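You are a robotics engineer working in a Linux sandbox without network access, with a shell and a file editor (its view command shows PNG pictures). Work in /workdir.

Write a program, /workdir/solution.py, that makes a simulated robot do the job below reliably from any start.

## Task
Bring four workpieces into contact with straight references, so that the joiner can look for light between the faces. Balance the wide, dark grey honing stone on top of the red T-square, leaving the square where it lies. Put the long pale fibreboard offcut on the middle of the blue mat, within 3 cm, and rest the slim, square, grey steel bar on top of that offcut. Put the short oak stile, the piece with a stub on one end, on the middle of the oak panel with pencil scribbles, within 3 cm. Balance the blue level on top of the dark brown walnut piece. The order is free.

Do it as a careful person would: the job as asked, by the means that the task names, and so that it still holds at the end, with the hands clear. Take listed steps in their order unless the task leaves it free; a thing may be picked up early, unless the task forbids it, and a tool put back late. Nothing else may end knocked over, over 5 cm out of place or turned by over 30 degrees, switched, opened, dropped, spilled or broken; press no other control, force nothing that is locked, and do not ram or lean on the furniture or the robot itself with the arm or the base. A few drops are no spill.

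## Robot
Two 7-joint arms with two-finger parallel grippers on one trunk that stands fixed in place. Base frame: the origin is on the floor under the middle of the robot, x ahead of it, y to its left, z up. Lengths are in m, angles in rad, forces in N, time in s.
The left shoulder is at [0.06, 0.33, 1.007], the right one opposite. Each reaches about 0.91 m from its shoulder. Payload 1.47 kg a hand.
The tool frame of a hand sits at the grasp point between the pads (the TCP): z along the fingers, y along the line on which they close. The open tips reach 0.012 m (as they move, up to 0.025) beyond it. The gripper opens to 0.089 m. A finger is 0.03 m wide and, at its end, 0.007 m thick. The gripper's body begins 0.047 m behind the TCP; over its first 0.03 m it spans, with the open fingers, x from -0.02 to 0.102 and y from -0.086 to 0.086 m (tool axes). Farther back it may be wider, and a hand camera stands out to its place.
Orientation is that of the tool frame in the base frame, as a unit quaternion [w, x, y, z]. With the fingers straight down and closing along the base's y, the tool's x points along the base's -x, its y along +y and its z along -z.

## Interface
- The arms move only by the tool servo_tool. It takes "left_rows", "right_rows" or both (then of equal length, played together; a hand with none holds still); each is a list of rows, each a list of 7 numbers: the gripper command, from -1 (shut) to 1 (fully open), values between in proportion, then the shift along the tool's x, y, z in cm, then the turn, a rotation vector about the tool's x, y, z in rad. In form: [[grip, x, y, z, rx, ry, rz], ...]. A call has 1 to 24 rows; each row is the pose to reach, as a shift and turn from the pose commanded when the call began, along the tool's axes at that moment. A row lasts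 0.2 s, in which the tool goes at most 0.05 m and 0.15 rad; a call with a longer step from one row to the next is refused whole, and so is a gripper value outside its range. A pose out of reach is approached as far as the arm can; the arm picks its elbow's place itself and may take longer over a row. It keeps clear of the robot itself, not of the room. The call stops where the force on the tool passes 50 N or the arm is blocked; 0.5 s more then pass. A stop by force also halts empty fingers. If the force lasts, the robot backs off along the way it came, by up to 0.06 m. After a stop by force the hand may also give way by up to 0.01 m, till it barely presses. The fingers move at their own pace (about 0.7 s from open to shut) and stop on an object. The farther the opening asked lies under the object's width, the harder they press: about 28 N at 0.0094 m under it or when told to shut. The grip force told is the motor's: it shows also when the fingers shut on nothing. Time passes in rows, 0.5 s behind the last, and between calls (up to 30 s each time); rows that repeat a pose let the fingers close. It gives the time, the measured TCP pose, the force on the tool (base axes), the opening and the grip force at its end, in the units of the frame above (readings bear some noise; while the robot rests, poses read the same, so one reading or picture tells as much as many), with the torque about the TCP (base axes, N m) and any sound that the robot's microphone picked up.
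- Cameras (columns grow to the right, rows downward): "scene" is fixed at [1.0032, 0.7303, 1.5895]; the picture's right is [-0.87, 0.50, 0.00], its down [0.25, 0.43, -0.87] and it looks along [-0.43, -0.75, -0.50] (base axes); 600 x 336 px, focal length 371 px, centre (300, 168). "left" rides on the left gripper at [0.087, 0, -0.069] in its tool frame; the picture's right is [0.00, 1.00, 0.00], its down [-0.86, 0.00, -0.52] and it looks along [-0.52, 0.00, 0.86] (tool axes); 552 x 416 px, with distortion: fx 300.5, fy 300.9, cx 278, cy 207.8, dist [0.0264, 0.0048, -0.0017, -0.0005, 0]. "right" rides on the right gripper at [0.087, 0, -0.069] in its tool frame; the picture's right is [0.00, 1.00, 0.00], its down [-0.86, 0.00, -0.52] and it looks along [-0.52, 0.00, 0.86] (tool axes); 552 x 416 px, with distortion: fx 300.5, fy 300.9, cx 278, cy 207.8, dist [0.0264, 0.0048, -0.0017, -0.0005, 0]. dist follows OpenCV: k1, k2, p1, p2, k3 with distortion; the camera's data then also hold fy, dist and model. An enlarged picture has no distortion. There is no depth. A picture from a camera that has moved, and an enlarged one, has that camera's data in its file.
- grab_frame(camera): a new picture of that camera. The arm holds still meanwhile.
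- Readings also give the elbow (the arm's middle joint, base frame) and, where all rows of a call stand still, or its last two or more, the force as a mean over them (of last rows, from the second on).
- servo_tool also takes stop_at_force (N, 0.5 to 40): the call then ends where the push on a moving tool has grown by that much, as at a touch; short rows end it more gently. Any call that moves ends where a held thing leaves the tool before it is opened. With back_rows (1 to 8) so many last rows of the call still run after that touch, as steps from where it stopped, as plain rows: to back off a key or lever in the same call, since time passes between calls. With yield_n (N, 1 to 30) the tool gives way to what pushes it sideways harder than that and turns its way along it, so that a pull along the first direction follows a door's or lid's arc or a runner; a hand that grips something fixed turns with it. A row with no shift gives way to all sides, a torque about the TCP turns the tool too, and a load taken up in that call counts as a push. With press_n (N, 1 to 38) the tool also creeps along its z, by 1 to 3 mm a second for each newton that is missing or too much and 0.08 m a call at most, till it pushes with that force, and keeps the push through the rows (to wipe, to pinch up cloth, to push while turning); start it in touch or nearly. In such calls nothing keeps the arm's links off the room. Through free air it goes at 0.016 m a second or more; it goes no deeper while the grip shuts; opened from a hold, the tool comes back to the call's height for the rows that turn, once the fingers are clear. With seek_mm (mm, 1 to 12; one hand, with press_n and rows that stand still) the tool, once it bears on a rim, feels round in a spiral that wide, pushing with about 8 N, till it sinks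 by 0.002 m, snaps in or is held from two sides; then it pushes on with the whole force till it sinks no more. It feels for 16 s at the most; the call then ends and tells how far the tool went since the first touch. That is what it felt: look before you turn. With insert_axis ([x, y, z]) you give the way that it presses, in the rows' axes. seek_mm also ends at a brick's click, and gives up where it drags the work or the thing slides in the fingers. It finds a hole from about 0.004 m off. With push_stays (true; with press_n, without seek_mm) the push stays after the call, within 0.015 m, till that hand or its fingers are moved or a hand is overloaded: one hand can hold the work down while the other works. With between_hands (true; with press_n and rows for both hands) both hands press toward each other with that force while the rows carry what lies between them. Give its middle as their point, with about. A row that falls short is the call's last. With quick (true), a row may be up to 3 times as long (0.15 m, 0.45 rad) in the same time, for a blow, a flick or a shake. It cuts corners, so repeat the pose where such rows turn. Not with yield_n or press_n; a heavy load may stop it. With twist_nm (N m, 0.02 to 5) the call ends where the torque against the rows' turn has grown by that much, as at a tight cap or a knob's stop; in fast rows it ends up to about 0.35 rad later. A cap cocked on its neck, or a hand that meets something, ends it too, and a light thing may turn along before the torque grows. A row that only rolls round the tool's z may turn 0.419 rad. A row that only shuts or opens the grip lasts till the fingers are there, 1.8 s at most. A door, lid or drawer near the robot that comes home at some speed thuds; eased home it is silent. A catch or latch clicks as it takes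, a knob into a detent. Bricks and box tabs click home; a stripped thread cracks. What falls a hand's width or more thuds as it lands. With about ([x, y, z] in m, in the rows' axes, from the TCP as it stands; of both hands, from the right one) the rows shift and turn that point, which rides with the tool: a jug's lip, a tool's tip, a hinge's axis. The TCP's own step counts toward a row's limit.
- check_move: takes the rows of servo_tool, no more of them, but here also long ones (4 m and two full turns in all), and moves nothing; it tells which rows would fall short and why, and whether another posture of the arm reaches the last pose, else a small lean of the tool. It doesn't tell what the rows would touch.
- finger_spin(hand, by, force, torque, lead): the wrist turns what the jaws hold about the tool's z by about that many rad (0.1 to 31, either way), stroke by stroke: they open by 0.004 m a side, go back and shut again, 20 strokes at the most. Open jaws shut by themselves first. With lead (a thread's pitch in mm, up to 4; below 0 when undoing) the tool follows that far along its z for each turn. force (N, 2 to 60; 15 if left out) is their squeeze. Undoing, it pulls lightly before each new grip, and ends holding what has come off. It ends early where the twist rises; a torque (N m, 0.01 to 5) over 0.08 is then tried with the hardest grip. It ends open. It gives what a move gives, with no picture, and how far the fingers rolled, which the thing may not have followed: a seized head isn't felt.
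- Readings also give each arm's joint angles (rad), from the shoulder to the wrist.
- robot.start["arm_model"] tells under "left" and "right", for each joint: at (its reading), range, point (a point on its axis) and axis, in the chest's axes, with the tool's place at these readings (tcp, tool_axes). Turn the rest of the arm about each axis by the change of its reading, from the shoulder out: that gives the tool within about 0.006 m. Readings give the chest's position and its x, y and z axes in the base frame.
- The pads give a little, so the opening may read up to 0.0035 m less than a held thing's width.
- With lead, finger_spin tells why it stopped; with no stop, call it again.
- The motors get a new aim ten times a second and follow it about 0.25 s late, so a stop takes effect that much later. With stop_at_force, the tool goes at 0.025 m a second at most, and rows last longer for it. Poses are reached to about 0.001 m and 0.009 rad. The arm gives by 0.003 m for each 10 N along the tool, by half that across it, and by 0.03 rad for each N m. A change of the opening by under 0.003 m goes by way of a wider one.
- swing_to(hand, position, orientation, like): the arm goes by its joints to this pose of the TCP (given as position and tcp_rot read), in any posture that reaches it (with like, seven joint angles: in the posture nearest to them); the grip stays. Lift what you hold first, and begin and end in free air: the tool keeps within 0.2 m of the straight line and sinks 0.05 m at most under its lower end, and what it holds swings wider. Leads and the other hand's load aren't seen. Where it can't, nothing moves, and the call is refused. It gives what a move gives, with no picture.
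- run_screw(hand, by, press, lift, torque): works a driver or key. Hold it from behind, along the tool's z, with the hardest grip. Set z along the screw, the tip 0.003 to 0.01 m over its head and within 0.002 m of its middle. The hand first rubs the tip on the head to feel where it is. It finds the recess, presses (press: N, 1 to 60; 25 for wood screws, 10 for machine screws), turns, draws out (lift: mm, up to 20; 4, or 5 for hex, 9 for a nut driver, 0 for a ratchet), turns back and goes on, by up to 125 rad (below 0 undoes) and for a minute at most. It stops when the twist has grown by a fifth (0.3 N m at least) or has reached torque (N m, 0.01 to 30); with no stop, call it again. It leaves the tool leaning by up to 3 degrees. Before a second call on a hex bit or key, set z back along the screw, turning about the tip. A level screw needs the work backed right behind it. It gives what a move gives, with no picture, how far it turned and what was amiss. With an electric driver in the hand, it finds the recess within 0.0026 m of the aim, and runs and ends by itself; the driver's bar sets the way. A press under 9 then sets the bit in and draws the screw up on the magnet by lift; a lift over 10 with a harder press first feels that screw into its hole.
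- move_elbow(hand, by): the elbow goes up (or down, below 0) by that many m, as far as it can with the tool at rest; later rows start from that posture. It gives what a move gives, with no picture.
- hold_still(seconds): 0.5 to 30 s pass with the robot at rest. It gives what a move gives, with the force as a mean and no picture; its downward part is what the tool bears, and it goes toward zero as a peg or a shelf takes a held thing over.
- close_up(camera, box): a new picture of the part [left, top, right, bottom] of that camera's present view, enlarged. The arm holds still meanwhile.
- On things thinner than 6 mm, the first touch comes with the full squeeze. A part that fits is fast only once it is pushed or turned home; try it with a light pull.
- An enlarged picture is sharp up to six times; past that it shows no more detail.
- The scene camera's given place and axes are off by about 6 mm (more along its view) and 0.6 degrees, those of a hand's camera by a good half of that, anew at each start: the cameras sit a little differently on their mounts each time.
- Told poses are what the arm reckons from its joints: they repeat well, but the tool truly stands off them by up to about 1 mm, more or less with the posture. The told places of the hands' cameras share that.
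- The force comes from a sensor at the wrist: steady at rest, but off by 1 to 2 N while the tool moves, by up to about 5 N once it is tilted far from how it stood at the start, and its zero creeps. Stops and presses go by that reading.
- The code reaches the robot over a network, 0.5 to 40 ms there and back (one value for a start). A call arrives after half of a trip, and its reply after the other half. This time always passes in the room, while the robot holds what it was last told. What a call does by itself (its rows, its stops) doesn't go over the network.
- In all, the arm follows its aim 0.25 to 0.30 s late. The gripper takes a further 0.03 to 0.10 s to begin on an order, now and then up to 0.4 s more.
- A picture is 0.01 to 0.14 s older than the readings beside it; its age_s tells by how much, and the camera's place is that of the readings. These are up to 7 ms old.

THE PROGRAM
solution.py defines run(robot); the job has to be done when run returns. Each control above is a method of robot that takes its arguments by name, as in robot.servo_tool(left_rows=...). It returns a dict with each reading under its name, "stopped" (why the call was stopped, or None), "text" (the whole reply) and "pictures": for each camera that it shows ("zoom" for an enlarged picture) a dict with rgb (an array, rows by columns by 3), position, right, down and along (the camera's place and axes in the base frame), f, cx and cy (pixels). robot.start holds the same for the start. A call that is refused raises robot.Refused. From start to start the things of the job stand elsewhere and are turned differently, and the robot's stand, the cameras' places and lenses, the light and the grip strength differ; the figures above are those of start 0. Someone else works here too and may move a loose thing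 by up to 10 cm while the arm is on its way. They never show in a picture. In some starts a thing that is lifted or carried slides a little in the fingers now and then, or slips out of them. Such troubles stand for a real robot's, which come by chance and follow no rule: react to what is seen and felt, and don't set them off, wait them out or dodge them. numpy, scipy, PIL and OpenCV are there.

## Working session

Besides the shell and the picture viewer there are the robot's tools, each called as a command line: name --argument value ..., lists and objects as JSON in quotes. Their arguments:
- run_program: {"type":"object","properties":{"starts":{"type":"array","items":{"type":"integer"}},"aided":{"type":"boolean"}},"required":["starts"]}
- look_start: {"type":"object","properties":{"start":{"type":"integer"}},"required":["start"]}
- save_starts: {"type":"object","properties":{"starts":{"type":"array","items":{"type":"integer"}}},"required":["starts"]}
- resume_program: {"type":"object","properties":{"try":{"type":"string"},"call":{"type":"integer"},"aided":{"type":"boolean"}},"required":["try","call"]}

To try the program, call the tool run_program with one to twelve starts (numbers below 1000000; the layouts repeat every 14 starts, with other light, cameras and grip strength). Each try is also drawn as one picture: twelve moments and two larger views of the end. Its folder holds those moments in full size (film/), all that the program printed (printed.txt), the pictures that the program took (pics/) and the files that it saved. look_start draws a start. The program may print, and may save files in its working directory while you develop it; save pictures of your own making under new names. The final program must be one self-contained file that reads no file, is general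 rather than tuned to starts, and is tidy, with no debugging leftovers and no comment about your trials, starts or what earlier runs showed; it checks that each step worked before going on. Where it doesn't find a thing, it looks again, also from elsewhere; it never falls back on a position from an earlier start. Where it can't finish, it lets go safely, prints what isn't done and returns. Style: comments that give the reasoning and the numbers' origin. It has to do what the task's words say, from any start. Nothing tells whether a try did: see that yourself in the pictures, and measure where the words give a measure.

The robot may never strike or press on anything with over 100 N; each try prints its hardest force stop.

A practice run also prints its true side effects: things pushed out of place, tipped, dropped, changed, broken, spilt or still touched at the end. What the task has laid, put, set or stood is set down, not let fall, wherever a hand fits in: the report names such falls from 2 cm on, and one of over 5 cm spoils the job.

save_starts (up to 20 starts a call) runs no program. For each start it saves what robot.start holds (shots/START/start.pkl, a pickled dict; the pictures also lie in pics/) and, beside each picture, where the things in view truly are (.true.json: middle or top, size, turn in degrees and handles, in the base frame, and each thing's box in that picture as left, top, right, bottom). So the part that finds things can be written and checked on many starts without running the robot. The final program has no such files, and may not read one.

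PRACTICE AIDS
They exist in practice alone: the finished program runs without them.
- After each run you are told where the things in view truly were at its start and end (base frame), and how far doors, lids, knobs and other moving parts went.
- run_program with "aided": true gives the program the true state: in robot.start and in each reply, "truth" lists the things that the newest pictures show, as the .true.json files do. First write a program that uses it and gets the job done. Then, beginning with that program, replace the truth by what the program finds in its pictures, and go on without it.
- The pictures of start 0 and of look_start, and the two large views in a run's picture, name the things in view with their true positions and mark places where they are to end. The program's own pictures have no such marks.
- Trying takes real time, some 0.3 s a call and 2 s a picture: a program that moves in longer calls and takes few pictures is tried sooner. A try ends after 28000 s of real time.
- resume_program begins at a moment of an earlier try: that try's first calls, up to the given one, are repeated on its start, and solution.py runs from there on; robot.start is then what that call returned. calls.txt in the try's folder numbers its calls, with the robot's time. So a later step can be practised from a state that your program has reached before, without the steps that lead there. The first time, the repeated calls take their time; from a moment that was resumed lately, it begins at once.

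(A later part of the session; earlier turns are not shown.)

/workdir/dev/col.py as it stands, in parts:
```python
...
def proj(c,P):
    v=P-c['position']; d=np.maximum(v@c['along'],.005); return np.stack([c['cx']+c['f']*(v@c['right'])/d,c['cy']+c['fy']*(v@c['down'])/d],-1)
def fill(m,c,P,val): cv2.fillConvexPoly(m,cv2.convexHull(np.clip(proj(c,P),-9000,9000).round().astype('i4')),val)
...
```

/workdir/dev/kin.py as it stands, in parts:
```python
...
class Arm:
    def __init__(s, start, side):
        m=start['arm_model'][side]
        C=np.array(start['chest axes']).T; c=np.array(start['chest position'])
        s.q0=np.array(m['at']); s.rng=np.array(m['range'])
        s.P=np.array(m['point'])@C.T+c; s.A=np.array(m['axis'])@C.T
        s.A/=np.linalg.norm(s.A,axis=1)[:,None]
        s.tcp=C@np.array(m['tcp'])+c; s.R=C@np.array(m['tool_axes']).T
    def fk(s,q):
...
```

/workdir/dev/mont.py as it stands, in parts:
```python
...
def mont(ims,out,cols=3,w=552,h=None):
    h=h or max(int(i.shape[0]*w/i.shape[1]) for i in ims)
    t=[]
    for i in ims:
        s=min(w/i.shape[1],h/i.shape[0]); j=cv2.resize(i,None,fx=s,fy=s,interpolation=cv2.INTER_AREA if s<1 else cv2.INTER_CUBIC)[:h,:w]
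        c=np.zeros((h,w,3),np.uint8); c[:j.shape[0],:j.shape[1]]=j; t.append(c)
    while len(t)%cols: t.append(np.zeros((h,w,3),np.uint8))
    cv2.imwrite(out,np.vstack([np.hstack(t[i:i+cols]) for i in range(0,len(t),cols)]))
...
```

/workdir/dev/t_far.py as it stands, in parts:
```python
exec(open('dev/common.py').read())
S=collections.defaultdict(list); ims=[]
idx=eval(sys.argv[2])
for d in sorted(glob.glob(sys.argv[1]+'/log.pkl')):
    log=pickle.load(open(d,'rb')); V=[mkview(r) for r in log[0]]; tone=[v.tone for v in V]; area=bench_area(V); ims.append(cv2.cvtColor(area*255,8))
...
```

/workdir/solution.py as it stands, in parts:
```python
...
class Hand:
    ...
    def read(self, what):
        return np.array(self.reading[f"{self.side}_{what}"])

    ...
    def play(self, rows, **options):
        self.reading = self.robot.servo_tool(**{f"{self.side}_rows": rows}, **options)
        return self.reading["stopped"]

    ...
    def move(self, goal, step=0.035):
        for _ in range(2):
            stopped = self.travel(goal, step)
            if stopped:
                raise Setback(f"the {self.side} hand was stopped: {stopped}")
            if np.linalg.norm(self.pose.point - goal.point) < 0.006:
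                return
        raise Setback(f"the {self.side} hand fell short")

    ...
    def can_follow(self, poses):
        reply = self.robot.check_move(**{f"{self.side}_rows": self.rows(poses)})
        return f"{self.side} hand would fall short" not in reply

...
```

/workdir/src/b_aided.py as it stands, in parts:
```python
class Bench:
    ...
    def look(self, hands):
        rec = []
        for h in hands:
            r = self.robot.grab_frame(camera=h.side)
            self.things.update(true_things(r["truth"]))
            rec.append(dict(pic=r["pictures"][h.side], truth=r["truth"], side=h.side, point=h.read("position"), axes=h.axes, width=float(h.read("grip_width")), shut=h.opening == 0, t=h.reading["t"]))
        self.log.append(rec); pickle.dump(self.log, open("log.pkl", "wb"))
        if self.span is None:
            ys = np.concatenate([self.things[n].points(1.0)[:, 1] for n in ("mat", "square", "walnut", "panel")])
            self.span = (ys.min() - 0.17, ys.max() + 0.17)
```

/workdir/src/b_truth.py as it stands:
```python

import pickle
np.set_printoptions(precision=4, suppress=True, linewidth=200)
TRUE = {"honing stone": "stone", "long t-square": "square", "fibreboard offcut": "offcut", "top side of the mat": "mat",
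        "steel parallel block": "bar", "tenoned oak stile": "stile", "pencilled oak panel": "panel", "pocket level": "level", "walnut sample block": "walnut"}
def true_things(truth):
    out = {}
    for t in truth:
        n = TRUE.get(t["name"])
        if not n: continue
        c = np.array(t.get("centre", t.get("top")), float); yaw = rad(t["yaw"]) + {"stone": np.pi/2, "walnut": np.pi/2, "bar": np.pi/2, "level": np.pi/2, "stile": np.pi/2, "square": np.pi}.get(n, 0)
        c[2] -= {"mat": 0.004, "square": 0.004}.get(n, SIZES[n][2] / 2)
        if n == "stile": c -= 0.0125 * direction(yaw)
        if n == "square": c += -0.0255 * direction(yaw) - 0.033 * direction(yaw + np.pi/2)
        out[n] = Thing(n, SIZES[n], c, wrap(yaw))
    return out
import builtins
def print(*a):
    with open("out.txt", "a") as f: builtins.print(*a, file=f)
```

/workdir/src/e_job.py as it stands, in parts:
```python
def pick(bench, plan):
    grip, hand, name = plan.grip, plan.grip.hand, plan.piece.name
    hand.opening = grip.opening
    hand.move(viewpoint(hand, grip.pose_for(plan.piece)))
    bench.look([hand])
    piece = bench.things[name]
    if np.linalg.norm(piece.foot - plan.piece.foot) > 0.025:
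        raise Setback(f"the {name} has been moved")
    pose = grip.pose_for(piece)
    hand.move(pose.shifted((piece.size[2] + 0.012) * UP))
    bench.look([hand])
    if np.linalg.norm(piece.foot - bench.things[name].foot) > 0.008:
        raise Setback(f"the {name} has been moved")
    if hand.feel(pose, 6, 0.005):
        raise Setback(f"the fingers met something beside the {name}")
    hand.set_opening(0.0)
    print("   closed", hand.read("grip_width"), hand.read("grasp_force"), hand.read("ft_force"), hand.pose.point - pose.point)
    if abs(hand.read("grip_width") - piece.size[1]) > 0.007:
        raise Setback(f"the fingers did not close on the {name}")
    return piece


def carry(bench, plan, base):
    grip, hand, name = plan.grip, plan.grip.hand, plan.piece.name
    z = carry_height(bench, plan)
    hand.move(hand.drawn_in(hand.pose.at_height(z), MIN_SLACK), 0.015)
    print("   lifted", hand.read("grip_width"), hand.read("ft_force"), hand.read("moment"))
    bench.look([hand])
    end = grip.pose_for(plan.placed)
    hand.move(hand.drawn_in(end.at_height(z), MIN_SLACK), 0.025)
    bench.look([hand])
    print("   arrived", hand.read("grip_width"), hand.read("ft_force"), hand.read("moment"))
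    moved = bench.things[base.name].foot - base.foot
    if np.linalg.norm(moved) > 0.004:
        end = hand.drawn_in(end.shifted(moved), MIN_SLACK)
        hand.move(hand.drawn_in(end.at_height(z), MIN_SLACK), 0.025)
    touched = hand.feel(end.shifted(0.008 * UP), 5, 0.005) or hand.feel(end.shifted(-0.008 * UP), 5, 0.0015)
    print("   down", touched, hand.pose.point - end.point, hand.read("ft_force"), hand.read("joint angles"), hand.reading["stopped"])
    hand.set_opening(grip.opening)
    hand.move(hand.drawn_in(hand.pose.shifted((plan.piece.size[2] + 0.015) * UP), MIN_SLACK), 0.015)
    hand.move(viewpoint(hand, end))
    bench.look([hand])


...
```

View /workdir/dev/m.png

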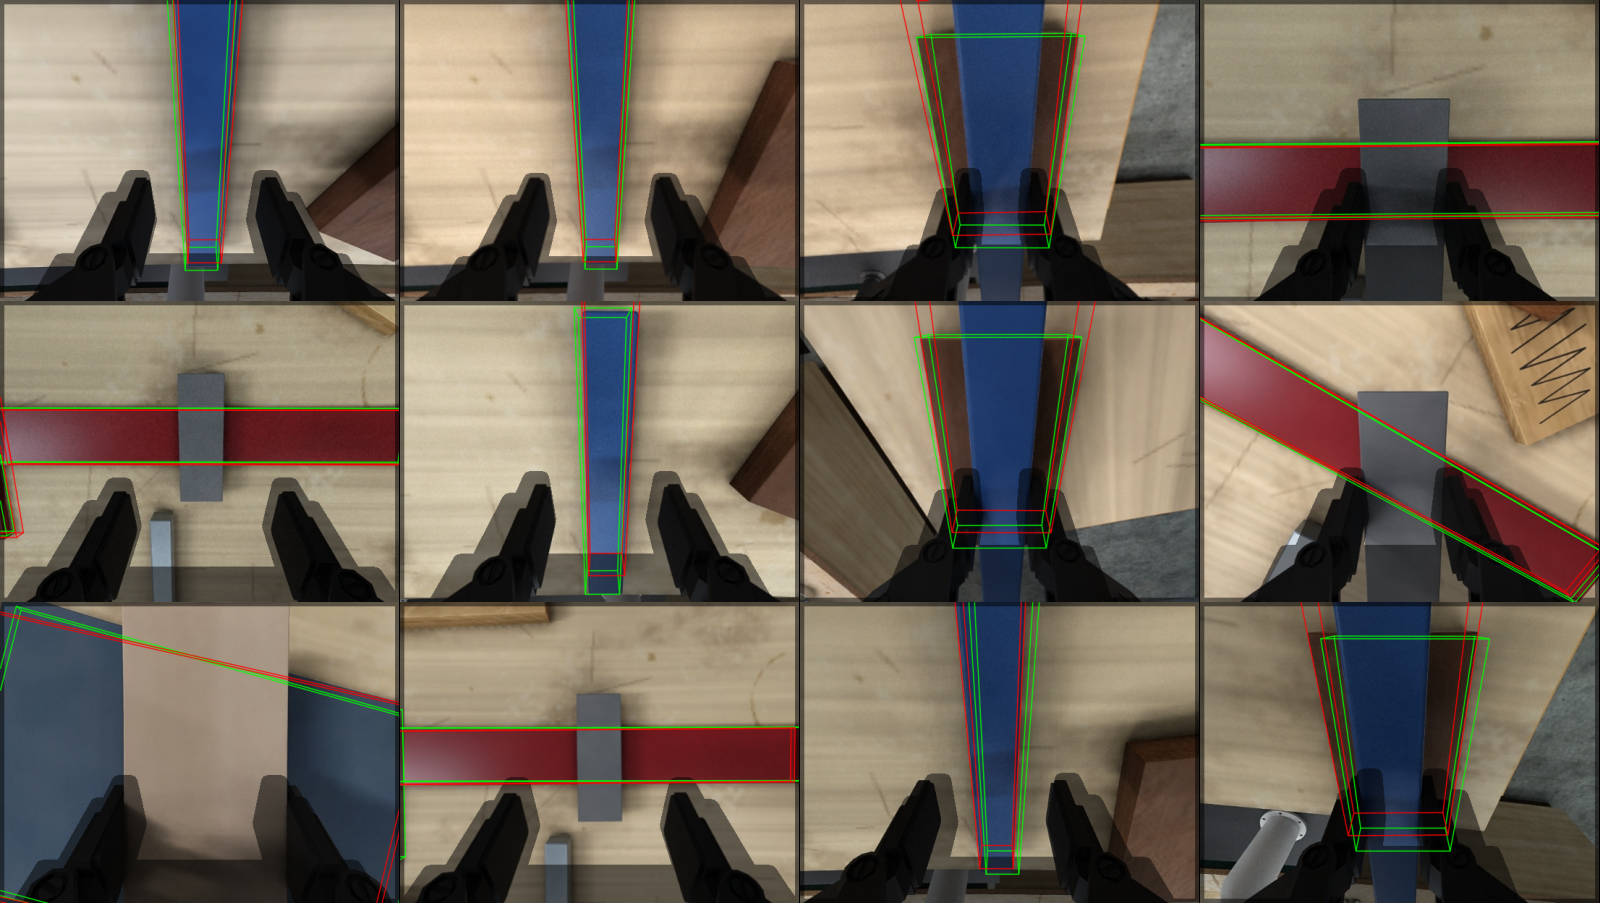

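```bash
cd /workdir; cp -r src src_aided; cat > src/a_head.py <<'EOF'
"""Lay a joiner's workpieces on their straight references.

The hands look over the bench from high up, and box models of the things are
fitted to their pictures. Each piece is gripped across its width, with the hand
leaning along the piece as far as the reach calls for, carried low, and lowered
till it is felt to bear. After every step the bench is surveyed again, and
whatever does not lie as the task asks is done anew.

Lengths are in m, angles in rad, forces in N, places in the base frame.
"""
import itertools
from collections import Counter
from dataclasses import dataclass, replace
from functools import cached_property

import cv2
import numpy as np
from scipy.spatial.transform import Rotation

rad = np.radians
UP = np.array([0.0, 0.0, 1.0])

# ------------------------------------------------------------------ the things

# (piece, base). The stile goes first: the arm stretches low over the bench for
# it, which is safest while nothing is stacked yet.
JOBS = (("stile", "panel"), ("level", "walnut"), ("stone", "square"),
        ("offcut", "mat"), ("bar", "offcut"))
BASE_OF = dict(JOBS)

# Measures of the bench and of the things: length, width, height. Things are
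# listed after those that they can lie on. The square's measures are its blade's.
BENCH_Z = 1.04
SIZES = {
    "mat": (0.320, 0.200, 0.004),
    "square": (0.452, 0.060, 0.006),
    "panel": (0.260, 0.140, 0.020),
    "walnut": (0.160, 0.080, 0.024),
    "offcut": (0.200, 0.070, 0.030),
    "stone": (0.130, 0.045, 0.020),
    "level": (0.200, 0.028, 0.022),
    "bar": (0.150, 0.024, 0.022),
    "stile": (0.090, 0.040, 0.030),
}
# The square's stock and the stile's stub: opposite corners, in their own axes.
ADDED_PARTS = {
    "square": ((0.226, -0.051, 0.0), (0.277, 0.117, 0.010)),
    "stile": ((0.045, -0.005, 0.005), (0.070, 0.005, 0.025)),
}
# With the stub counted, the stile's middle is 12.5 mm from that of its body.
# Aiming between the two serves either way of measuring.
STILE_MIDDLE = 0.008


class Setback(Exception):
    """A step did not go as planned; the bench has to be looked at afresh."""


def wrap(angle, period=2 * np.pi):
    return (angle + period / 2) % period - period / 2


def direction(angle):
    return np.array([np.cos(angle), np.sin(angle), 0.0])


def box_points(low, high, step):
    """Points that fill a box, corners included, at most `step` apart."""
    ticks = [np.linspace(a, b, int(np.ceil((b - a) / step)) + 1) for a, b in zip(low, high)]
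    return np.stack(np.meshgrid(*ticks), -1).reshape(-1, 3)


@dataclass(frozen=True, eq=False)
class Thing:
    """A thing at a place. Its own x runs along its length."""
    name: str
    size: tuple
    foot: np.ndarray    # middle of the underside of its main box
    yaw: float
    slope: float = 0.0  # of its length, where one end lies on something

    @cached_property
    def axes(self):
        return Rotation.from_euler("ZY", [self.yaw, -self.slope]).as_matrix()

    @property
    def top(self):
        return self.foot + self.size[2] * UP

    @property
    def middle(self):
        return self.foot + direction(self.yaw) * (STILE_MIDDLE if self.name == "stile" else 0.0)

    def laid(self, middle, yaw):
        """The same thing, lying flat with its middle at that point."""
        turned = replace(self, yaw=yaw, slope=0.0)
        return replace(turned, foot=middle - (turned.middle - turned.foot))

    def on_its_side(self):
        length, width, height = self.size
        return replace(self, size=(length, height, width))

    def boxes(self):
        length, width, height = self.size
        main = ((-length / 2, -width / 2, 0.0), (length / 2, width / 2, height))
        return np.array([main, ADDED_PARTS[self.name]] if self.name in ADDED_PARTS else [main])

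    def to_base(self, points):
        return points @ self.axes.T + self.foot

    def to_own(self, points):
        return (points - self.foot) @ self.axes

    def points(self, step=0.012):
        return self.to_base(np.vstack([box_points(*box, step) for box in self.boxes()]))

    def distance(self, points):
        """From the thing to the nearest of the points."""
        own = self.to_own(points)
        return min(np.linalg.norm(own - np.clip(own, low, high), axis=-1).min()
                   for low, high in self.boxes())

EOF
cat > src/c_arm.py <<'EOF'

# ------------------------------------------------------------------- the hands

FULL_OPENING = 0.0888
# From the arm model: the wrist lies 0.247 behind the TCP and 0.076 beside the
# tool's axis, and at most the two links' 0.298 + 0.351 from the shoulder.
WRIST_BACK, WRIST_ASIDE, ARM_LENGTH = 0.247, 0.076, 0.649
MIN_SLACK = 0.008   # a fully straight arm follows its aim badly
# The lookout, from the shoulder: behind the bench's edge, with the camera 0.5
# over the top, whose whole depth then shows above the fingers. The joint angles
# reach it with the arm in one upright plane, far from every joint's end.
LOOKOUT_OFFSET, LOOKOUT_LEAN = np.array([0.25, 0.0, 0.423]), rad(56)
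LOOKOUT_JOINTS = [0.0, -0.939, 0.0, 1.797, 0.0, 1.306, 0.0]
TOUCH = 5.0         # clear of the 1 to 2 N by which the force errs in motion


@dataclass(frozen=True, eq=False)
class Pose:
    """A tool pose whose fingers close along a level line. They lean from
    straight down toward the heading; the camera is on that, the upper, side."""
    point: np.ndarray
    heading: float
    lean: float

    @cached_property
    def axes(self):
        ahead = direction(self.heading)
        x = np.cos(self.lean) * ahead + np.sin(self.lean) * UP
        z = np.sin(self.lean) * ahead - np.cos(self.lean) * UP
        return np.column_stack([x, direction(self.heading - np.pi / 2), z])

    def shifted(self, by):
        return replace(self, point=self.point + by)

    def at_height(self, z):
        return self.shifted((z - self.point[2]) * UP)

    def toward(self, other, part):
        # Headings are not wrapped, so the wrist never turns through its stop.
        return Pose(self.point + part * (other.point - self.point),
                    self.heading + part * (other.heading - self.heading),
                    self.lean + part * (other.lean - self.lean))


def tip_reach(opening):
    """The tips swing on an arc, from 0.012 beyond the TCP when open to 0.025."""
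    return np.interp(opening, [0.03, 0.045, 0.07, FULL_OPENING], [0.025, 0.024, 0.019, 0.012])


def hand_solids(pose, opening):
    """The gripper as clouds of points, one for each box of its measured outline."""
    half, tip = opening / 2, tip_reach(opening)
    finger = [((-0.016, half, tip - 0.042), (0.016, half + 0.007, tip)),            # pad
              ((-0.009, half, tip - 0.052), (0.009, half + 0.016, tip - 0.009)),    # its back
              ((-0.015, 0.0, tip - 0.085), (0.015, half + 0.018, tip - 0.045)),     # links
              ((-0.007, half, tip - 0.095), (0.007, half + 0.046, tip - 0.060))]    # knuckle
    other = [((x0, -y1, z0), (x1, -y0, z1)) for (x0, y0, z0), (x1, y1, z1) in finger]
    body = [((-0.026, -0.050, -0.085), (0.026, 0.050, -0.052)),
            ((-0.038, -0.050, -0.160), (0.038, 0.050, -0.085)),
            ((-0.057, -0.017, -0.123), (-0.034, 0.017, -0.085))]    # box opposite the camera
    return [box_points(*box, 0.012) @ pose.axes.T + pose.point for box in finger + other + body]


class Hand:
    """One arm: what it can reach, and its motions."""

    def __init__(self, robot, side):
        self.robot, self.side = robot, side
        self.reading = robot.start
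        self.opening = FULL_OPENING     # as ordered with each row
        self.model = robot.start["arm_model"][side]
        self.shoulder = (np.array(robot.start["chest position"])
                         + self.model["point"][0] @ np.array(robot.start["chest axes"]))
        self.lookout = Pose(self.shoulder + LOOKOUT_OFFSET, 0.0, LOOKOUT_LEAN)

    def read(self, what):
        return np.array(self.reading[f"{self.side}_{what}"])

    @property
    def axes(self):
        return Rotation.from_quat(np.roll(self.read("tcp_rot"), -1)).as_matrix()

    @property
    def pose(self):
        x, y, z = self.axes.T
        return Pose(self.read("position"), np.arctan2(y[0], -y[1]), np.arctan2(x[2], -z[2]))

    @property
    def grip_order(self):
        return 2 * self.opening / FULL_OPENING - 1

    def holds(self, piece):
        # The pads give by up to 3.5 mm.
        return self.opening == 0 and abs(self.read("grip_width") - piece.size[1]) < 0.0045

    def bearing(self, point):
        return np.arctan2(point[1] - self.shoulder[1], point[0] - self.shoulder[0])

    def wrist(self, pose):
        """The wrist's place for that pose, turned as near to the shoulder as it goes."""
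        z = pose.axes[:, 2]
        back = pose.point - WRIST_BACK * z
        aside = self.shoulder - back
        aside -= (aside @ z) * z
        return back + WRIST_ASIDE * aside / np.linalg.norm(aside)

    def slack(self, pose):
        return ARM_LENGTH - np.linalg.norm(self.wrist(pose) - self.shoulder)

    def drawn_in(self, pose, slack=MIN_SLACK):
        """The pose, shifted toward the shoulder by as little as brings it in reach."""
        inward = -direction(self.bearing(pose.point))
        nearer = (pose.shifted(by * inward) for by in np.arange(0.0, 0.3, 0.002))
        return next((p for p in nearer if self.slack(p) >= slack), pose)

    def viewpoint(self, pose):
        """Backed off from the pose so that a 0.2 long piece there fits in the picture."""
        return self.drawn_in(pose.shifted(pose.axes @ [0.025, 0.0, -0.11]), 0.02)

    def rows(self, poses):
        point, axes = self.read("position"), self.axes
        return [np.r_[self.grip_order, 100 * (pose.point - point) @ axes,
                      Rotation.from_matrix(axes.T @ pose.axes).as_rotvec()].tolist()
                for pose in poses]

    def can_follow(self, poses):
        reply = self.robot.check_move(**{f"{self.side}_rows": self.rows(poses)})
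        return "fall short" not in reply["text"]

    def play(self, rows, **options):
        self.reading = self.robot.servo_tool(**{f"{self.side}_rows": rows}, **options)
        return self.reading["stopped"]

    def travel(self, goal, step=0.035, **options):
        """Go straight to the goal, `step` a row. Gives why it was stopped, or None."""
        start = self.pose
        turn = np.hypot(goal.heading - start.heading, goal.lean - start.lean)
        # A row may turn by 0.15; at 0.12 a call's 24 rows stay under half a turn.
        count = int(max(np.linalg.norm(goal.point - start.point) / step, turn / 0.12)) + 1
        # The goal comes twice, so that the arm has settled when it is read.
        poses = [start.toward(goal, (i + 1) / count) for i in range(count)] + [goal]
        for first in range(0, len(poses), 24):
            stopped = self.play(self.rows(poses[first:first + 24]), **options)
            if stopped:
                return stopped
        return None

    def move(self, goal, step=0.035):
        """Travel through free air, and make sure of having arrived."""
        for _ in range(2):
            stopped = self.travel(goal, step)
            if stopped:
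                raise Setback(stopped)
            if np.linalg.norm(self.pose.point - goal.point) < 0.005:
                return
        raise Setback(f"the {self.side} hand fell short")

    def feel(self, goal, step, force=TOUCH):
        """Travel slowly; True if something was met on the way."""
        return bool(self.travel(goal, step, stop_at_force=force))

    def set_opening(self, opening):
        self.opening = opening
        self.play([[self.grip_order, 0, 0, 0, 0, 0, 0]] * 2)

    def unfold(self):
        """Go from the starting pose, fingers down, to the lookout."""
        self.travel(replace(self.pose, point=self.lookout.point - 0.09 * UP))
        # Roll the camera to the far side, the way round that unwinds the last joint.
        sense = np.dot(self.model["axis"][6], self.model["tool_axes"][2])
        roll = min(self.pose.heading + 2 * np.pi * np.arange(-1, 2),
                   key=lambda by: abs(self.read("joint angles")[6] + sense * by))
        count = int(abs(roll) / 0.35) + 1   # a row may roll by 0.419
        self.play([[1, 0, 0, 0, 0, 0, float(roll * (i + 1) / count)] for i in range(count)])
        self.go_to_lookout()

    def go_to_lookout(self):
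        self.opening = FULL_OPENING
        self.travel(self.lookout)
        # The elbow wanders from move to move, and joints with it toward their
        # ends. A swing undoes that, but needs free air under the hand.
        wandered = np.abs(self.read("joint angles") - LOOKOUT_JOINTS).max() > 0.35
        if wandered and self.pose.point[2] > BENCH_Z + 0.15:
            turn = np.roll(Rotation.from_matrix(self.lookout.axes).as_quat(), 1)
            try:
                self.reading = self.robot.swing_to(
                    hand=self.side, position=self.lookout.point.tolist(),
                    orientation=turn.tolist(), like=LOOKOUT_JOINTS)
            except self.robot.Refused:
                pass    # every plan is checked from the posture that the arm has

    def withdraw(self):
        """Rise till the tips clear the tallest piece (0.04), then leave the bench."""
        self.travel(self.drawn_in(self.pose.shifted(0.05 * UP)), 0.015)
        self.go_to_lookout()

EOF
cat > src/b_see.py <<'EOF'

# ---------------------------------------------------------------------- seeing

# Measured colours of the top faces as (log brightness, log red/green, log
# green/blue) less those of the bench's bare wood, which cancels a camera's gain
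# and cast: middle and half range. The ranges allow for shadow and sheen.
COLOURS = {
    "bench": ((0.0, 0.0, 0.0), (0.35, 0.04, 0.06)),
    "mat": ((-0.7, -0.28, -0.36), (0.7, 0.11, 0.10)),
    "square": ((-1.1, 0.85, -0.26), (1.2, 0.65, 0.25)),
    "panel": ((-0.4, 0.095, 0.145), (0.7, 0.08, 0.09)),
    "walnut": ((-1.15, 0.25, 0.07), (0.75, 0.16, 0.16)),
    "offcut": ((-0.15, 0.01, -0.07), (0.7, 0.05, 0.04)),
    "stone": ((-0.65, -0.12, -0.21), (0.6, 0.06, 0.07)),
    "level": ((-0.9, -0.62, -0.66), (0.9, 0.28, 0.22)),
    "bar": ((-0.3, -0.16, -0.23), (0.7, 0.08, 0.08)),
    "stile": ((-0.35, 0.125, 0.175), (0.7, 0.08, 0.08)),
}
# Grain and shade change the wood's brightness some three times more than its
# hue, so hue counts that much more toward an edge. A step as small as those in
# the grain counts as half an edge.
EDGE_WEIGHTS = np.float32([1.0, 3.0, 3.0])
GRAIN_STEP = 0.12

# A grid over the plane of the bench that takes in all that the arms can reach.
CELL, GRID_CORNER, GRID_SHAPE = 0.004, np.array([0.3, -1.2]), np.array([250, 600])
GRID = np.dstack([GRID_CORNER + CELL * np.dstack(np.indices(GRID_SHAPE)),
                  np.full(GRID_SHAPE, BENCH_Z)])


def cell_of(points):
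    cells = np.clip(np.rint((points[..., :2] - GRID_CORNER) / CELL), 0, GRID_SHAPE - 1)
    return tuple(np.moveaxis(cells.astype(int), -1, 0))


def relief(things):
    """Height of the uppermost surface in each cell. The things are drawn a cell
    small, so that a neighbour that only touches one is not taken to lie on it."""
    heights = np.full(GRID_SHAPE, BENCH_Z)
    inset = np.array([CELL, CELL, 0.0])
    for thing in sorted(things, key=lambda t: t.top[2]):
        for low, high in thing.boxes():
            rows, columns = cell_of(thing.to_base(box_points(low + inset, high - inset, 1.0)))
            hull = cv2.convexHull(np.int32(np.c_[columns, rows]))
            cv2.fillConvexPoly(heights, hull, float(thing.foot[2] + high[2]))
    return heights


class View:
    """One picture, freed of distortion, with its maps of colour and edges."""

    def __init__(self, picture, camera):
        self.camera = camera
        rgb = np.asarray(picture["rgb"])
        self.size = np.array(rgb.shape[1::-1])
        self.axes = np.array([picture[axis] for axis in ("right", "down", "along")])
        self.position = picture["position"] + camera.sideways * self.axes[0]
        self.focal = np.array([picture["f"], picture.get("fy", picture["f"])])
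        self.centre = np.array([picture["cx"], picture["cy"]]) - 0.5
        if "dist" in picture:
            lens = np.vstack([np.c_[np.diag(self.focal), self.centre], [0, 0, 1]])
            maps = cv2.initUndistortRectifyMap(lens, np.array(picture["dist"]), None, lens,
                                               self.size.tolist(), cv2.CV_32FC1)
            rgb = cv2.remap(rgb, *maps, cv2.INTER_LINEAR, borderMode=cv2.BORDER_REPLICATE)
        # The 8 keeps the noise of dark pixels from swamping their hue.
        red, green, blue = np.moveaxis(np.log(np.float32(rgb) + 8), -1, 0)
        self.tones = np.dstack([(red + green + blue) / 3, red - green, green - blue]) - camera.wood
        # 1 where the bench can show: not on the rim that undoing the distortion
        # smears, nor behind the camera's own hand.
        self.clear = np.pad(np.ones(self.size[::-1] - 12, np.uint8), 6)
        self.clear = self.clear_of(hand_solids(camera.hand.pose, camera.hand.read("grip_width")))
        self.maps = {}

    def project(self, points):
        own = (points - self.position) @ self.axes.T
        return self.centre + self.focal * own[..., :2] / np.maximum(own[..., 2:], 1e-4)

    def in_pixels(self, length, at):
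        return length * self.focal[0] / np.linalg.norm(at - self.position)

    def sample(self, image, pixels):
        columns, rows = np.moveaxis(np.clip(np.rint(pixels), 0, self.size - 1).astype(int), -1, 0)
        return image[rows, columns]

    def clear_of(self, solids):
        """The clear pixels less those that these convex clouds of points hide,
        with a margin of 3 mm for the error of the camera's place."""
        clear = self.clear.copy()
        for points in solids:
            points = points[(points - self.position) @ self.axes[2] > 0.01]
            if len(points):
                hull = cv2.convexHull(np.int32(self.project(points)))
                cv2.fillConvexPoly(clear, hull, 0)
                cv2.polylines(clear, [hull], True, 0, int(self.in_pixels(0.006, points.mean(0))) + 1)
        return clear

    def likeness(self, name):
        """1 where a pixel has that thing's colour, 0.5 at the end of its range."""
        if name not in self.maps:
            middle, spread = np.float32(COLOURS[name])
            off = (cv2.GaussianBlur(self.tones, (0, 0), 1.2) - middle) / spread
            self.maps[name] = 1 / (1 + (off ** 2).sum(-1) ** 2)
        return self.maps[name]

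    def edges(self, blur):
        """Edges at about that blur (px) as complex numbers: a strength from 0 to 1,
        at twice the gradient's angle, so that light-dark and dark-light agree."""
        blur = 2 ** int(np.clip(np.rint(np.log2(blur)), 0, 3))
        if blur not in self.maps:
            smooth = cv2.GaussianBlur(self.tones * EDGE_WEIGHTS, (0, 0), blur)
            # Scaled from a gradient to the height of the step that gives it.
            down, right = np.gradient(smooth * np.sqrt(2 * np.pi * (blur ** 2 + 1)), axis=(0, 1))
            doubled = ((right + 1j * down) ** 2).sum(-1)
            step = np.sqrt(np.abs(doubled))
            self.maps[blur] = doubled / ((step + 1e-6) * (step + GRAIN_STEP))
        return self.maps[blur]


class Camera:
    """A hand's camera. It calibrates itself from one picture at the lookout."""

    def __init__(self, hand):
        self.hand = hand
        self.wood, self.sideways = np.zeros(3, np.float32), 0.0
        picture = self.picture()
        raw = View(picture, self)
        # Bare wood makes up most of the brightest part of the picture.
        tones = cv2.blur(raw.tones, (5, 5))[raw.clear > 0]
        self.wood = np.median(tones[tones[:, 0] > np.percentile(tones[:, 0], 90) - 0.25], 0)
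        self.sideways = self.mount_error(View(picture, self))
        self.first_view = View(picture, self)

    def mount_error(self, view):
        """How far right of its told place the camera sits. The open fingers clear
        the offcut by only 9 mm a side, so this matters; and being each other's
        mirror image, they show where the hand's middle plane truly is."""
        pads = self.hand.pose.point
        column, row = view.project(pads)
        band = view.tones[int(row) - 45:int(row) + 45, :, 0]
        black = np.clip(-1.1 - band, 0.0, 0.3)  # fingers have under a third of the wood's brightness
        overlap = sum(np.convolve(line, line) for line in black)    # by twice the mirror's column
        first = int(2 * column) - 60            # 30 px either way is 10 mm at the pads
        mirror = (first + overlap[first:first + 121].argmax()) / 2
        return (column - mirror) / view.focal[0] * ((pads - view.position) @ view.axes[2])

    def picture(self):
        return self.hand.robot.grab_frame(camera=self.hand.side)["pictures"][self.hand.side]

    def view(self):
        return View(self.picture(), self)

    def close_up(self, view, point, radius):
        """An enlarged view round a point; `view` is one from where the camera stands."""
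        pixels = view.project(box_points(point - [radius, radius, 0], point + [radius, radius, 0], 1.0))
        least = view.size // 6      # more than six times shows no more
        low = np.clip(pixels.min(0), 0, view.size - least)
        high = np.clip(pixels.max(0), low + least, view.size)
        reply = self.hand.robot.close_up(camera=self.hand.side, box=[int(v) for v in (*low, *high)])
        return View(reply["pictures"]["zoom"], self)


class Outline:
    """Points on a thing's top faces and, `gap` apart, on its edges, in its own axes.
    With each edge point go the edge's direction and the normals of its two faces."""

    def __init__(self, thing, gap):
        tops, edges, unit = [], [], np.eye(3)
        for low, high in thing.boxes():
            tops.append(box_points(np.r_[low[:2] + 0.004, high[2]], np.r_[high[:2] - 0.004, high[2]],
                                   thing.size[0] / 8))
            for along, one, other in ((0, 1, 2), (1, 0, 2), (2, 0, 1)):
                count = round((high - low)[along] / gap)
                for a, b, i in itertools.product((-1, 1), (-1, 1), range(count)):
                    place = a * unit[one] + b * unit[other] + ((2 * i + 1) / count - 1) * unit[along]
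                    if place[2] == 1 or high[2] > 0.012:    # a thin thing shows one edge a side
                        point = (low + high + place * (high - low)) / 2
                        edges.append([point, unit[along], a * unit[one], b * unit[other]])
        self.top = np.vstack(tops)
        self.edge, self.along, *self.normals = np.swapaxes(edges, 0, 1)


@dataclass(frozen=True, eq=False)
class Sighting:
    thing: Thing
    view: View
    score: float    # to rank by
    colour: float   # mean likeness of what shows of its top
    edge: float     # mean strength of the edges that should show
    seen: float     # share of its outline that is clear

    @property
    def credible(self):
        """Enough to confirm a thing where it is expected. Bare wood gives edges of 0.1."""
        return self.colour > 0.5 and self.edge > 0.33

    @property
    def sure(self):
        """Enough to tell it from look-alikes, which match about half of the outline."""
        return self.colour > 0.45 and self.edge > 0.58 and self.seen > 0.55


class Search:
    """Fits one thing's model to one view. A place is (x, y, yaw)."""

    def __init__(self, view, thing, under, over):
        self.view, self.thing = view, thing
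        self.heights = relief(under)
        self.clear = view.clear_of([other.points() for other in over])

    def settle(self, places):
        """Foot and slope of the thing at rest at each place. It bridges that pair
        of points, one each side of its middle, which holds the middle highest."""
        arms = self.thing.size[0] * np.array([0.05, 0.15, 0.25, 0.35, 0.47])
        out = np.c_[np.cos(places[:, 2]), np.sin(places[:, 2])][:, None] * arms[:, None]
        front = self.heights[cell_of(places[:, None, :2] + out)][:, :, None]
        rear = self.heights[cell_of(places[:, None, :2] - out)][:, None, :]
        slopes = (front - rear) / (arms[:, None] + arms)
        levels = (rear + slopes * arms).reshape(len(places), -1)
        pair = np.arange(len(places)), levels.argmax(1)
        return np.c_[places[:, :2], levels[pair]], np.arctan(slopes.reshape(len(places), -1)[pair])

    def frames(self, places):
        feet, slopes = self.settle(places)
        return feet[:, None], Rotation.from_euler("ZY", np.c_[places[:, 2], -slopes]).inv().as_matrix()

    def colours(self, outline, feet, axes):
        """For each place and point of the top: its likeness, and whether it shows."""
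        view = self.view
        pixels = view.project(outline.top @ axes + feet)
        return view.sample(view.likeness(self.thing.name), pixels), view.sample(self.clear, pixels) > 0

    def edges(self, outline, feet, axes, step):
        """For each place and edge point: the strength of an edge that runs that way,
        whether the point shows, and whether it faces the camera at all."""
        view = self.view
        points = outline.edge @ axes + feet
        pixels = view.project(points)
        run = (view.project(points + 0.001 * outline.along @ axes) - pixels) @ [1, 1j]
        found = view.sample(view.edges(view.in_pixels(step / 2, feet.mean((0, 1)))), pixels)
        facing = np.any([((view.position - points) * (normal @ axes)).sum(-1) > 0
                         for normal in outline.normals], 0)
        shows = facing & (view.sample(self.clear, pixels) > 0)
        return -(found * np.exp(-2j * np.angle(run))).real, shows, facing

    def rate(self, outline, places, step):
        """The four figures of a Sighting for each place."""
        def mean(values, among):
            return values.sum(1) / np.maximum(among.sum(1), 1)

        frames = self.frames(places)
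        colour, top_shows = self.colours(outline, *frames)
        edge, shows, facing = self.edges(outline, *frames, step)
        # What is hidden counts neither way: as a doubtful colour or a faint edge.
        score = 0.6 * ((colour - 0.5) * top_shows).mean(1) + mean((edge - 0.2) * shows, facing)
        return np.c_[score, mean(colour * top_shows, top_shows),
                     mean(edge * shows, shows), mean(shows, facing)]

    def near(self, place, step):
        """The best fit within four steps of a place, by ever finer steps."""
        def gain(values, shows, *_):
            # Only points that show both before and after a move are compared,
            # or a half-hidden thing would be drawn into the picture.
            return ((values - values[0]) * (shows & shows[0])).sum(1) / max(shows[0].sum(), 1)

        outline = Outline(self.thing, 0.006)
        moves = np.array(sorted(itertools.product(range(-2, 3), repeat=3), key=np.linalg.norm))
        while step > 0.0005:
            places = place + step * moves / [1, 1, self.thing.size[0] / 2]
            frames = self.frames(places)
            gains = 0.6 * gain(*self.colours(outline, *frames)) + gain(*self.edges(outline, *frames, step))
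            # A slight cost of moving leaves alone what the picture does not tell.
            place = places[np.argmax(gains - step * np.linalg.norm(moves, axis=1))]
            step /= 2
        (foot,), (slope,) = self.settle(place[None])
        thing = replace(self.thing, foot=foot, yaw=wrap(place[2]), slope=slope)
        return Sighting(thing, self.view, *self.rate(outline, place[None], 0.002)[0])

    def within(self, area):
        """The best distinct fits with their middle in those cells of the grid."""
        view, (length, width, height) = self.view, self.thing.size
        outline = Outline(self.thing, length / 12)
        stride = int(np.clip(width / 4 / CELL, 2, 4))
        step = stride * CELL
        # Only spots where the top's middle would have the right colour, or be covered.
        cells = tuple(stride * np.argwhere(area[::stride, ::stride]).T)
        spots = np.c_[GRID[cells][:, :2], self.heights[cells] + height]
        likely = np.uint8(cv2.blur(view.likeness(self.thing.name), (5, 5)) > 0.45) & self.clear
        likely = cv2.dilate(likely, np.ones((5, 5))) | (view.clear > self.clear)
        spots = spots[view.sample(likely, view.project(spots)) > 0, :2]
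        if not len(spots):
            return []
        period = 2 * np.pi if self.thing.name in ADDED_PARTS else np.pi
        rated = np.empty((0, 4))
        # From one yaw to the next the ends move by a step and a half.
        for yaw in np.linspace(0, period, int(period * length / (3 * step)) + 1, endpoint=False):
            places = np.c_[spots, np.full(len(spots), yaw)]
            colour, shows = self.colours(outline, *self.frames(places))
            places = places[((colour - 0.4) * shows).mean(1) > 0.02]
            if len(places):
                rated = np.r_[rated, np.c_[places, self.rate(outline, places, step)[:, 0]]]
        sightings = []
        while len(rated) and len(sightings) < 6:
            place = rated[rated[:, 3].argmax(), :3]
            sightings.append(self.near(place, step / 2))
            apart = np.c_[rated[:, :2] - place[:2], wrap(rated[:, 2] - place[2], period) * length / 2]
            rated = rated[np.linalg.norm(apart, axis=1) > 2.5 * step]
        return sorted(sightings, key=lambda s: -s.score)

EOF
cat > dev/common.py <<'EOF'
import sys,pickle,glob,collections,time,types
sys.path.insert(0,'dev'); from mont import mont
exec(open('src/a_head.py').read()); exec(open('src/b_truth.py').read().split('import builtins')[0]); exec(open('src/c_arm.py').read()); exec(open('src/b_see.py').read())
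np.set_printoptions(precision=2)
class FH(Hand):
    def __init__(s,r):
        s.side=r['side']; s.reading={s.side+'_position':r['point'],s.side+'_tcp_rot':np.roll(Rotation.from_matrix(r['axes']).as_quat(),1),s.side+'_grip_width':r['width']}
        s.robot=types.SimpleNamespace(grab_frame=lambda camera:{'pictures':{camera:r['pic']}})
def mkcam(r): return Camera(FH(r))
def mkview(r,cam):
    cam.hand=FH(r); v=View(r['pic'],cam); v.rgb=r['pic']['rgb']; return v
def draw(im,v,t,col):
    for lo,hi in t.boxes():
        c=box_points(lo,hi,1); P=v.project(t.to_base(c))
        for i in range(8):
            for j in range(i):
                if (c[i]!=c[j]).sum()==1 and np.abs(P[[i,j]]).max()<5000: cv2.line(im,tuple(np.int32(P[i]*16).tolist()),tuple(np.int32(P[j]*16).tolist()),col,1,cv2.LINE_AA,4)
def err(a,b):
    return np.linalg.norm((a.foot-b.foot)[:2])*1000, abs(np.degrees(wrap(a.yaw-b.yaw,2*np.pi if a.name in('stile','square') else np.pi)))
EOF
cat > dev/t_near.py <<'EOF'
exec(open('dev/common.py').read())
S=collections.defaultdict(list); ims=[]; rng=np.random.default_rng(0); B=dict(JOBS); LAT=[]
for d in sorted(glob.glob(sys.argv[1]+'/log.pkl')):
    log=pickle.load(open(d,'rb')); cam={r['side']:mkcam(r) for r in log[0]}; T={}; phase=0
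    seq=iter([l.split()[0] for l in open(d[:-7]+('out.txt' if '005' not in d else 'printed.txt')) if ' lean ' in l]); lat=collections.defaultdict(list)
    for i,rec in enumerate(log):
        [T.update(true_things(r['truth'])) for r in rec]
        if len(rec)==2: phase=0; continue
        if phase==0: name=next(seq)
        phase+=1; r=rec[0]; v=mkview(r,cam[r['side']])
        for n in {1:[name],2:[name],3:[],4:[B[name]],5:[name]}[phase]:
            names=list(SIZES); k=names.index(n)
            above=[T[name]] if n!=name else []
            t=T[n]; se=Search(v,t,[T[m] for m in names[:k]] if k>3 else [],above); p=.002 if phase==2 else .015
            s=se.near(np.r_[t.foot[:2],t.yaw]+rng.uniform(-1,1,3)*[p,p,2*p],.004 if phase==2 else .01)
            e=err(s.thing,t); l=(s.thing.foot-t.foot)@r['axes'][:,1]*1000; alt=-1
            if phase==4:
                o=[x for x in se.within(np.linalg.norm(GRID-t.foot,axis=-1)<.13) if err(x.thing,t)[0]>20]; alt=o[0].score-s.score if o else -1
            S[phase,n].append([*e,abs(l),alt,s.score,s.colour,s.edge,s.seen])
            if phase==2: LAT.append(l)
            if e[0]>12 and n not in('square',) or e[1]>3 or s.colour<.6 or s.edge<.45:
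                print(d[5:16],i,phase,n,np.array(S[phase,n][-1])); im=v.rgb[...,::-1].copy(); im[v.clear==0]//=2; draw(im,v,t,(0,255,0)); draw(im,v,s.thing,(0,0,255)); ims.append(im)
print('lateral',np.mean(LAT),np.std(LAT),np.abs(LAT).max())
for k,v in sorted(S.items()): print(k,'max err',np.max(v,0)[:4],'min',np.min(v,0)[4:])
if ims: mont(ims[:12],'dev/m.png',4,400)
EOF
python3 dev/t_near.py 'runs/00[56]*'
```

```text
006_start10 22 4 mat [20.37  0.14 20.03 -0.01  0.18  0.96  0.75  0.17]
006_start12 10 4 walnut [12.16  0.75  2.69  0.02  0.24  0.8   0.58  0.51]
006_start2/ 32 4 offcut [21.82  0.92  1.24 -1.    0.14  0.61  0.68  0.27]
006_start4/ 22 4 mat [29.2   0.1  27.85 -0.01  0.12  0.98  0.39  0.2 ]
006_start5/ 24 2 offcut [ 3.2   0.41  1.37 -1.    0.35  0.96  0.43  0.67]
006_start5/ 26 4 mat [20.04  0.01 20.04 -0.02  0.13  0.94  0.43  0.26]
lateral -0.4399427728638024 0.9926477203747663 3.431806533935014
(1, 'bar') max err [ 4.    0.57  3.1  -1.  ] min [0.84 0.92 0.79 1.  ]
(1, 'level') max err [ 4.29  0.58  1.09 -1.  ] min [0.79 0.67 0.88 0.93]
(1, 'offcut') max err [ 4.27  0.53  3.33 -1.  ] min [0.58 0.84 0.56 1.  ]
(1, 'stile') max err [ 4.59  1.1   1.89 -1.  ] min [0.58 0.81 0.55 1.  ]
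(1, 'stone') max err [ 3.58  0.76  2.85 -1.  ] min [0.83 0.84 0.74 1.  ]
(2, 'bar') max err [ 4.32  0.87  2.5  -1.  ] min [0.47 0.73 0.87 0.55]
(2, 'level') max err [11.99  0.49  1.15 -1.  ] min [0.64 0.7  0.91 0.62]
(2, 'offcut') max err [ 4.83  0.77  3.43 -1.  ] min [0.35 0.82 0.43 0.6 ]
(2, 'stile') max err [ 8.22  1.17  2.2  -1.  ] min [0.39 0.8  0.47 0.68]
(2, 'stone') max err [ 4.27  0.22  2.58 -1.  ] min [0.67 0.93 0.83 0.7 ]
(4, 'mat') max err [29.2   2.29 27.85 -0.01] min [0.12 0.89 0.39 0.09]
(4, 'offcut') max err [21.82  1.03  3.82 -0.29] min [0.14 0.61 0.68 0.27]
(4, 'panel') max err [ 7.61  1.55  4.52 -0.12] min [0.28 0.75 0.53 0.48]
(4, 'square') max err [33.96  1.18 25.44  0.06] min [0.1  0.64 0.55 0.21]
(4, 'walnut') max err [12.16  0.77  2.69  0.02] min [0.19 0.8  0.5  0.34]
(5, 'bar') max err [ 4.14  0.44  3.29 -1.  ] min [0.89 0.96 0.8  1.  ]
(5, 'level') max err [ 6.78  0.67  1.63 -1.  ] min [0.79 0.78 0.86 0.75]
(5, 'offcut') max err [ 5.21  0.87  2.35 -1.  ] min [0.67 0.84 0.63 1.  ]
(5, 'stile') max err [ 4.58  1.76  2.21 -1.  ] min [0.57 0.9  0.51 1.  ]
(5, 'stone') max err [ 4.3   0.59  2.44 -1.  ] min [0.89 0.96 0.8  1.  ]
```

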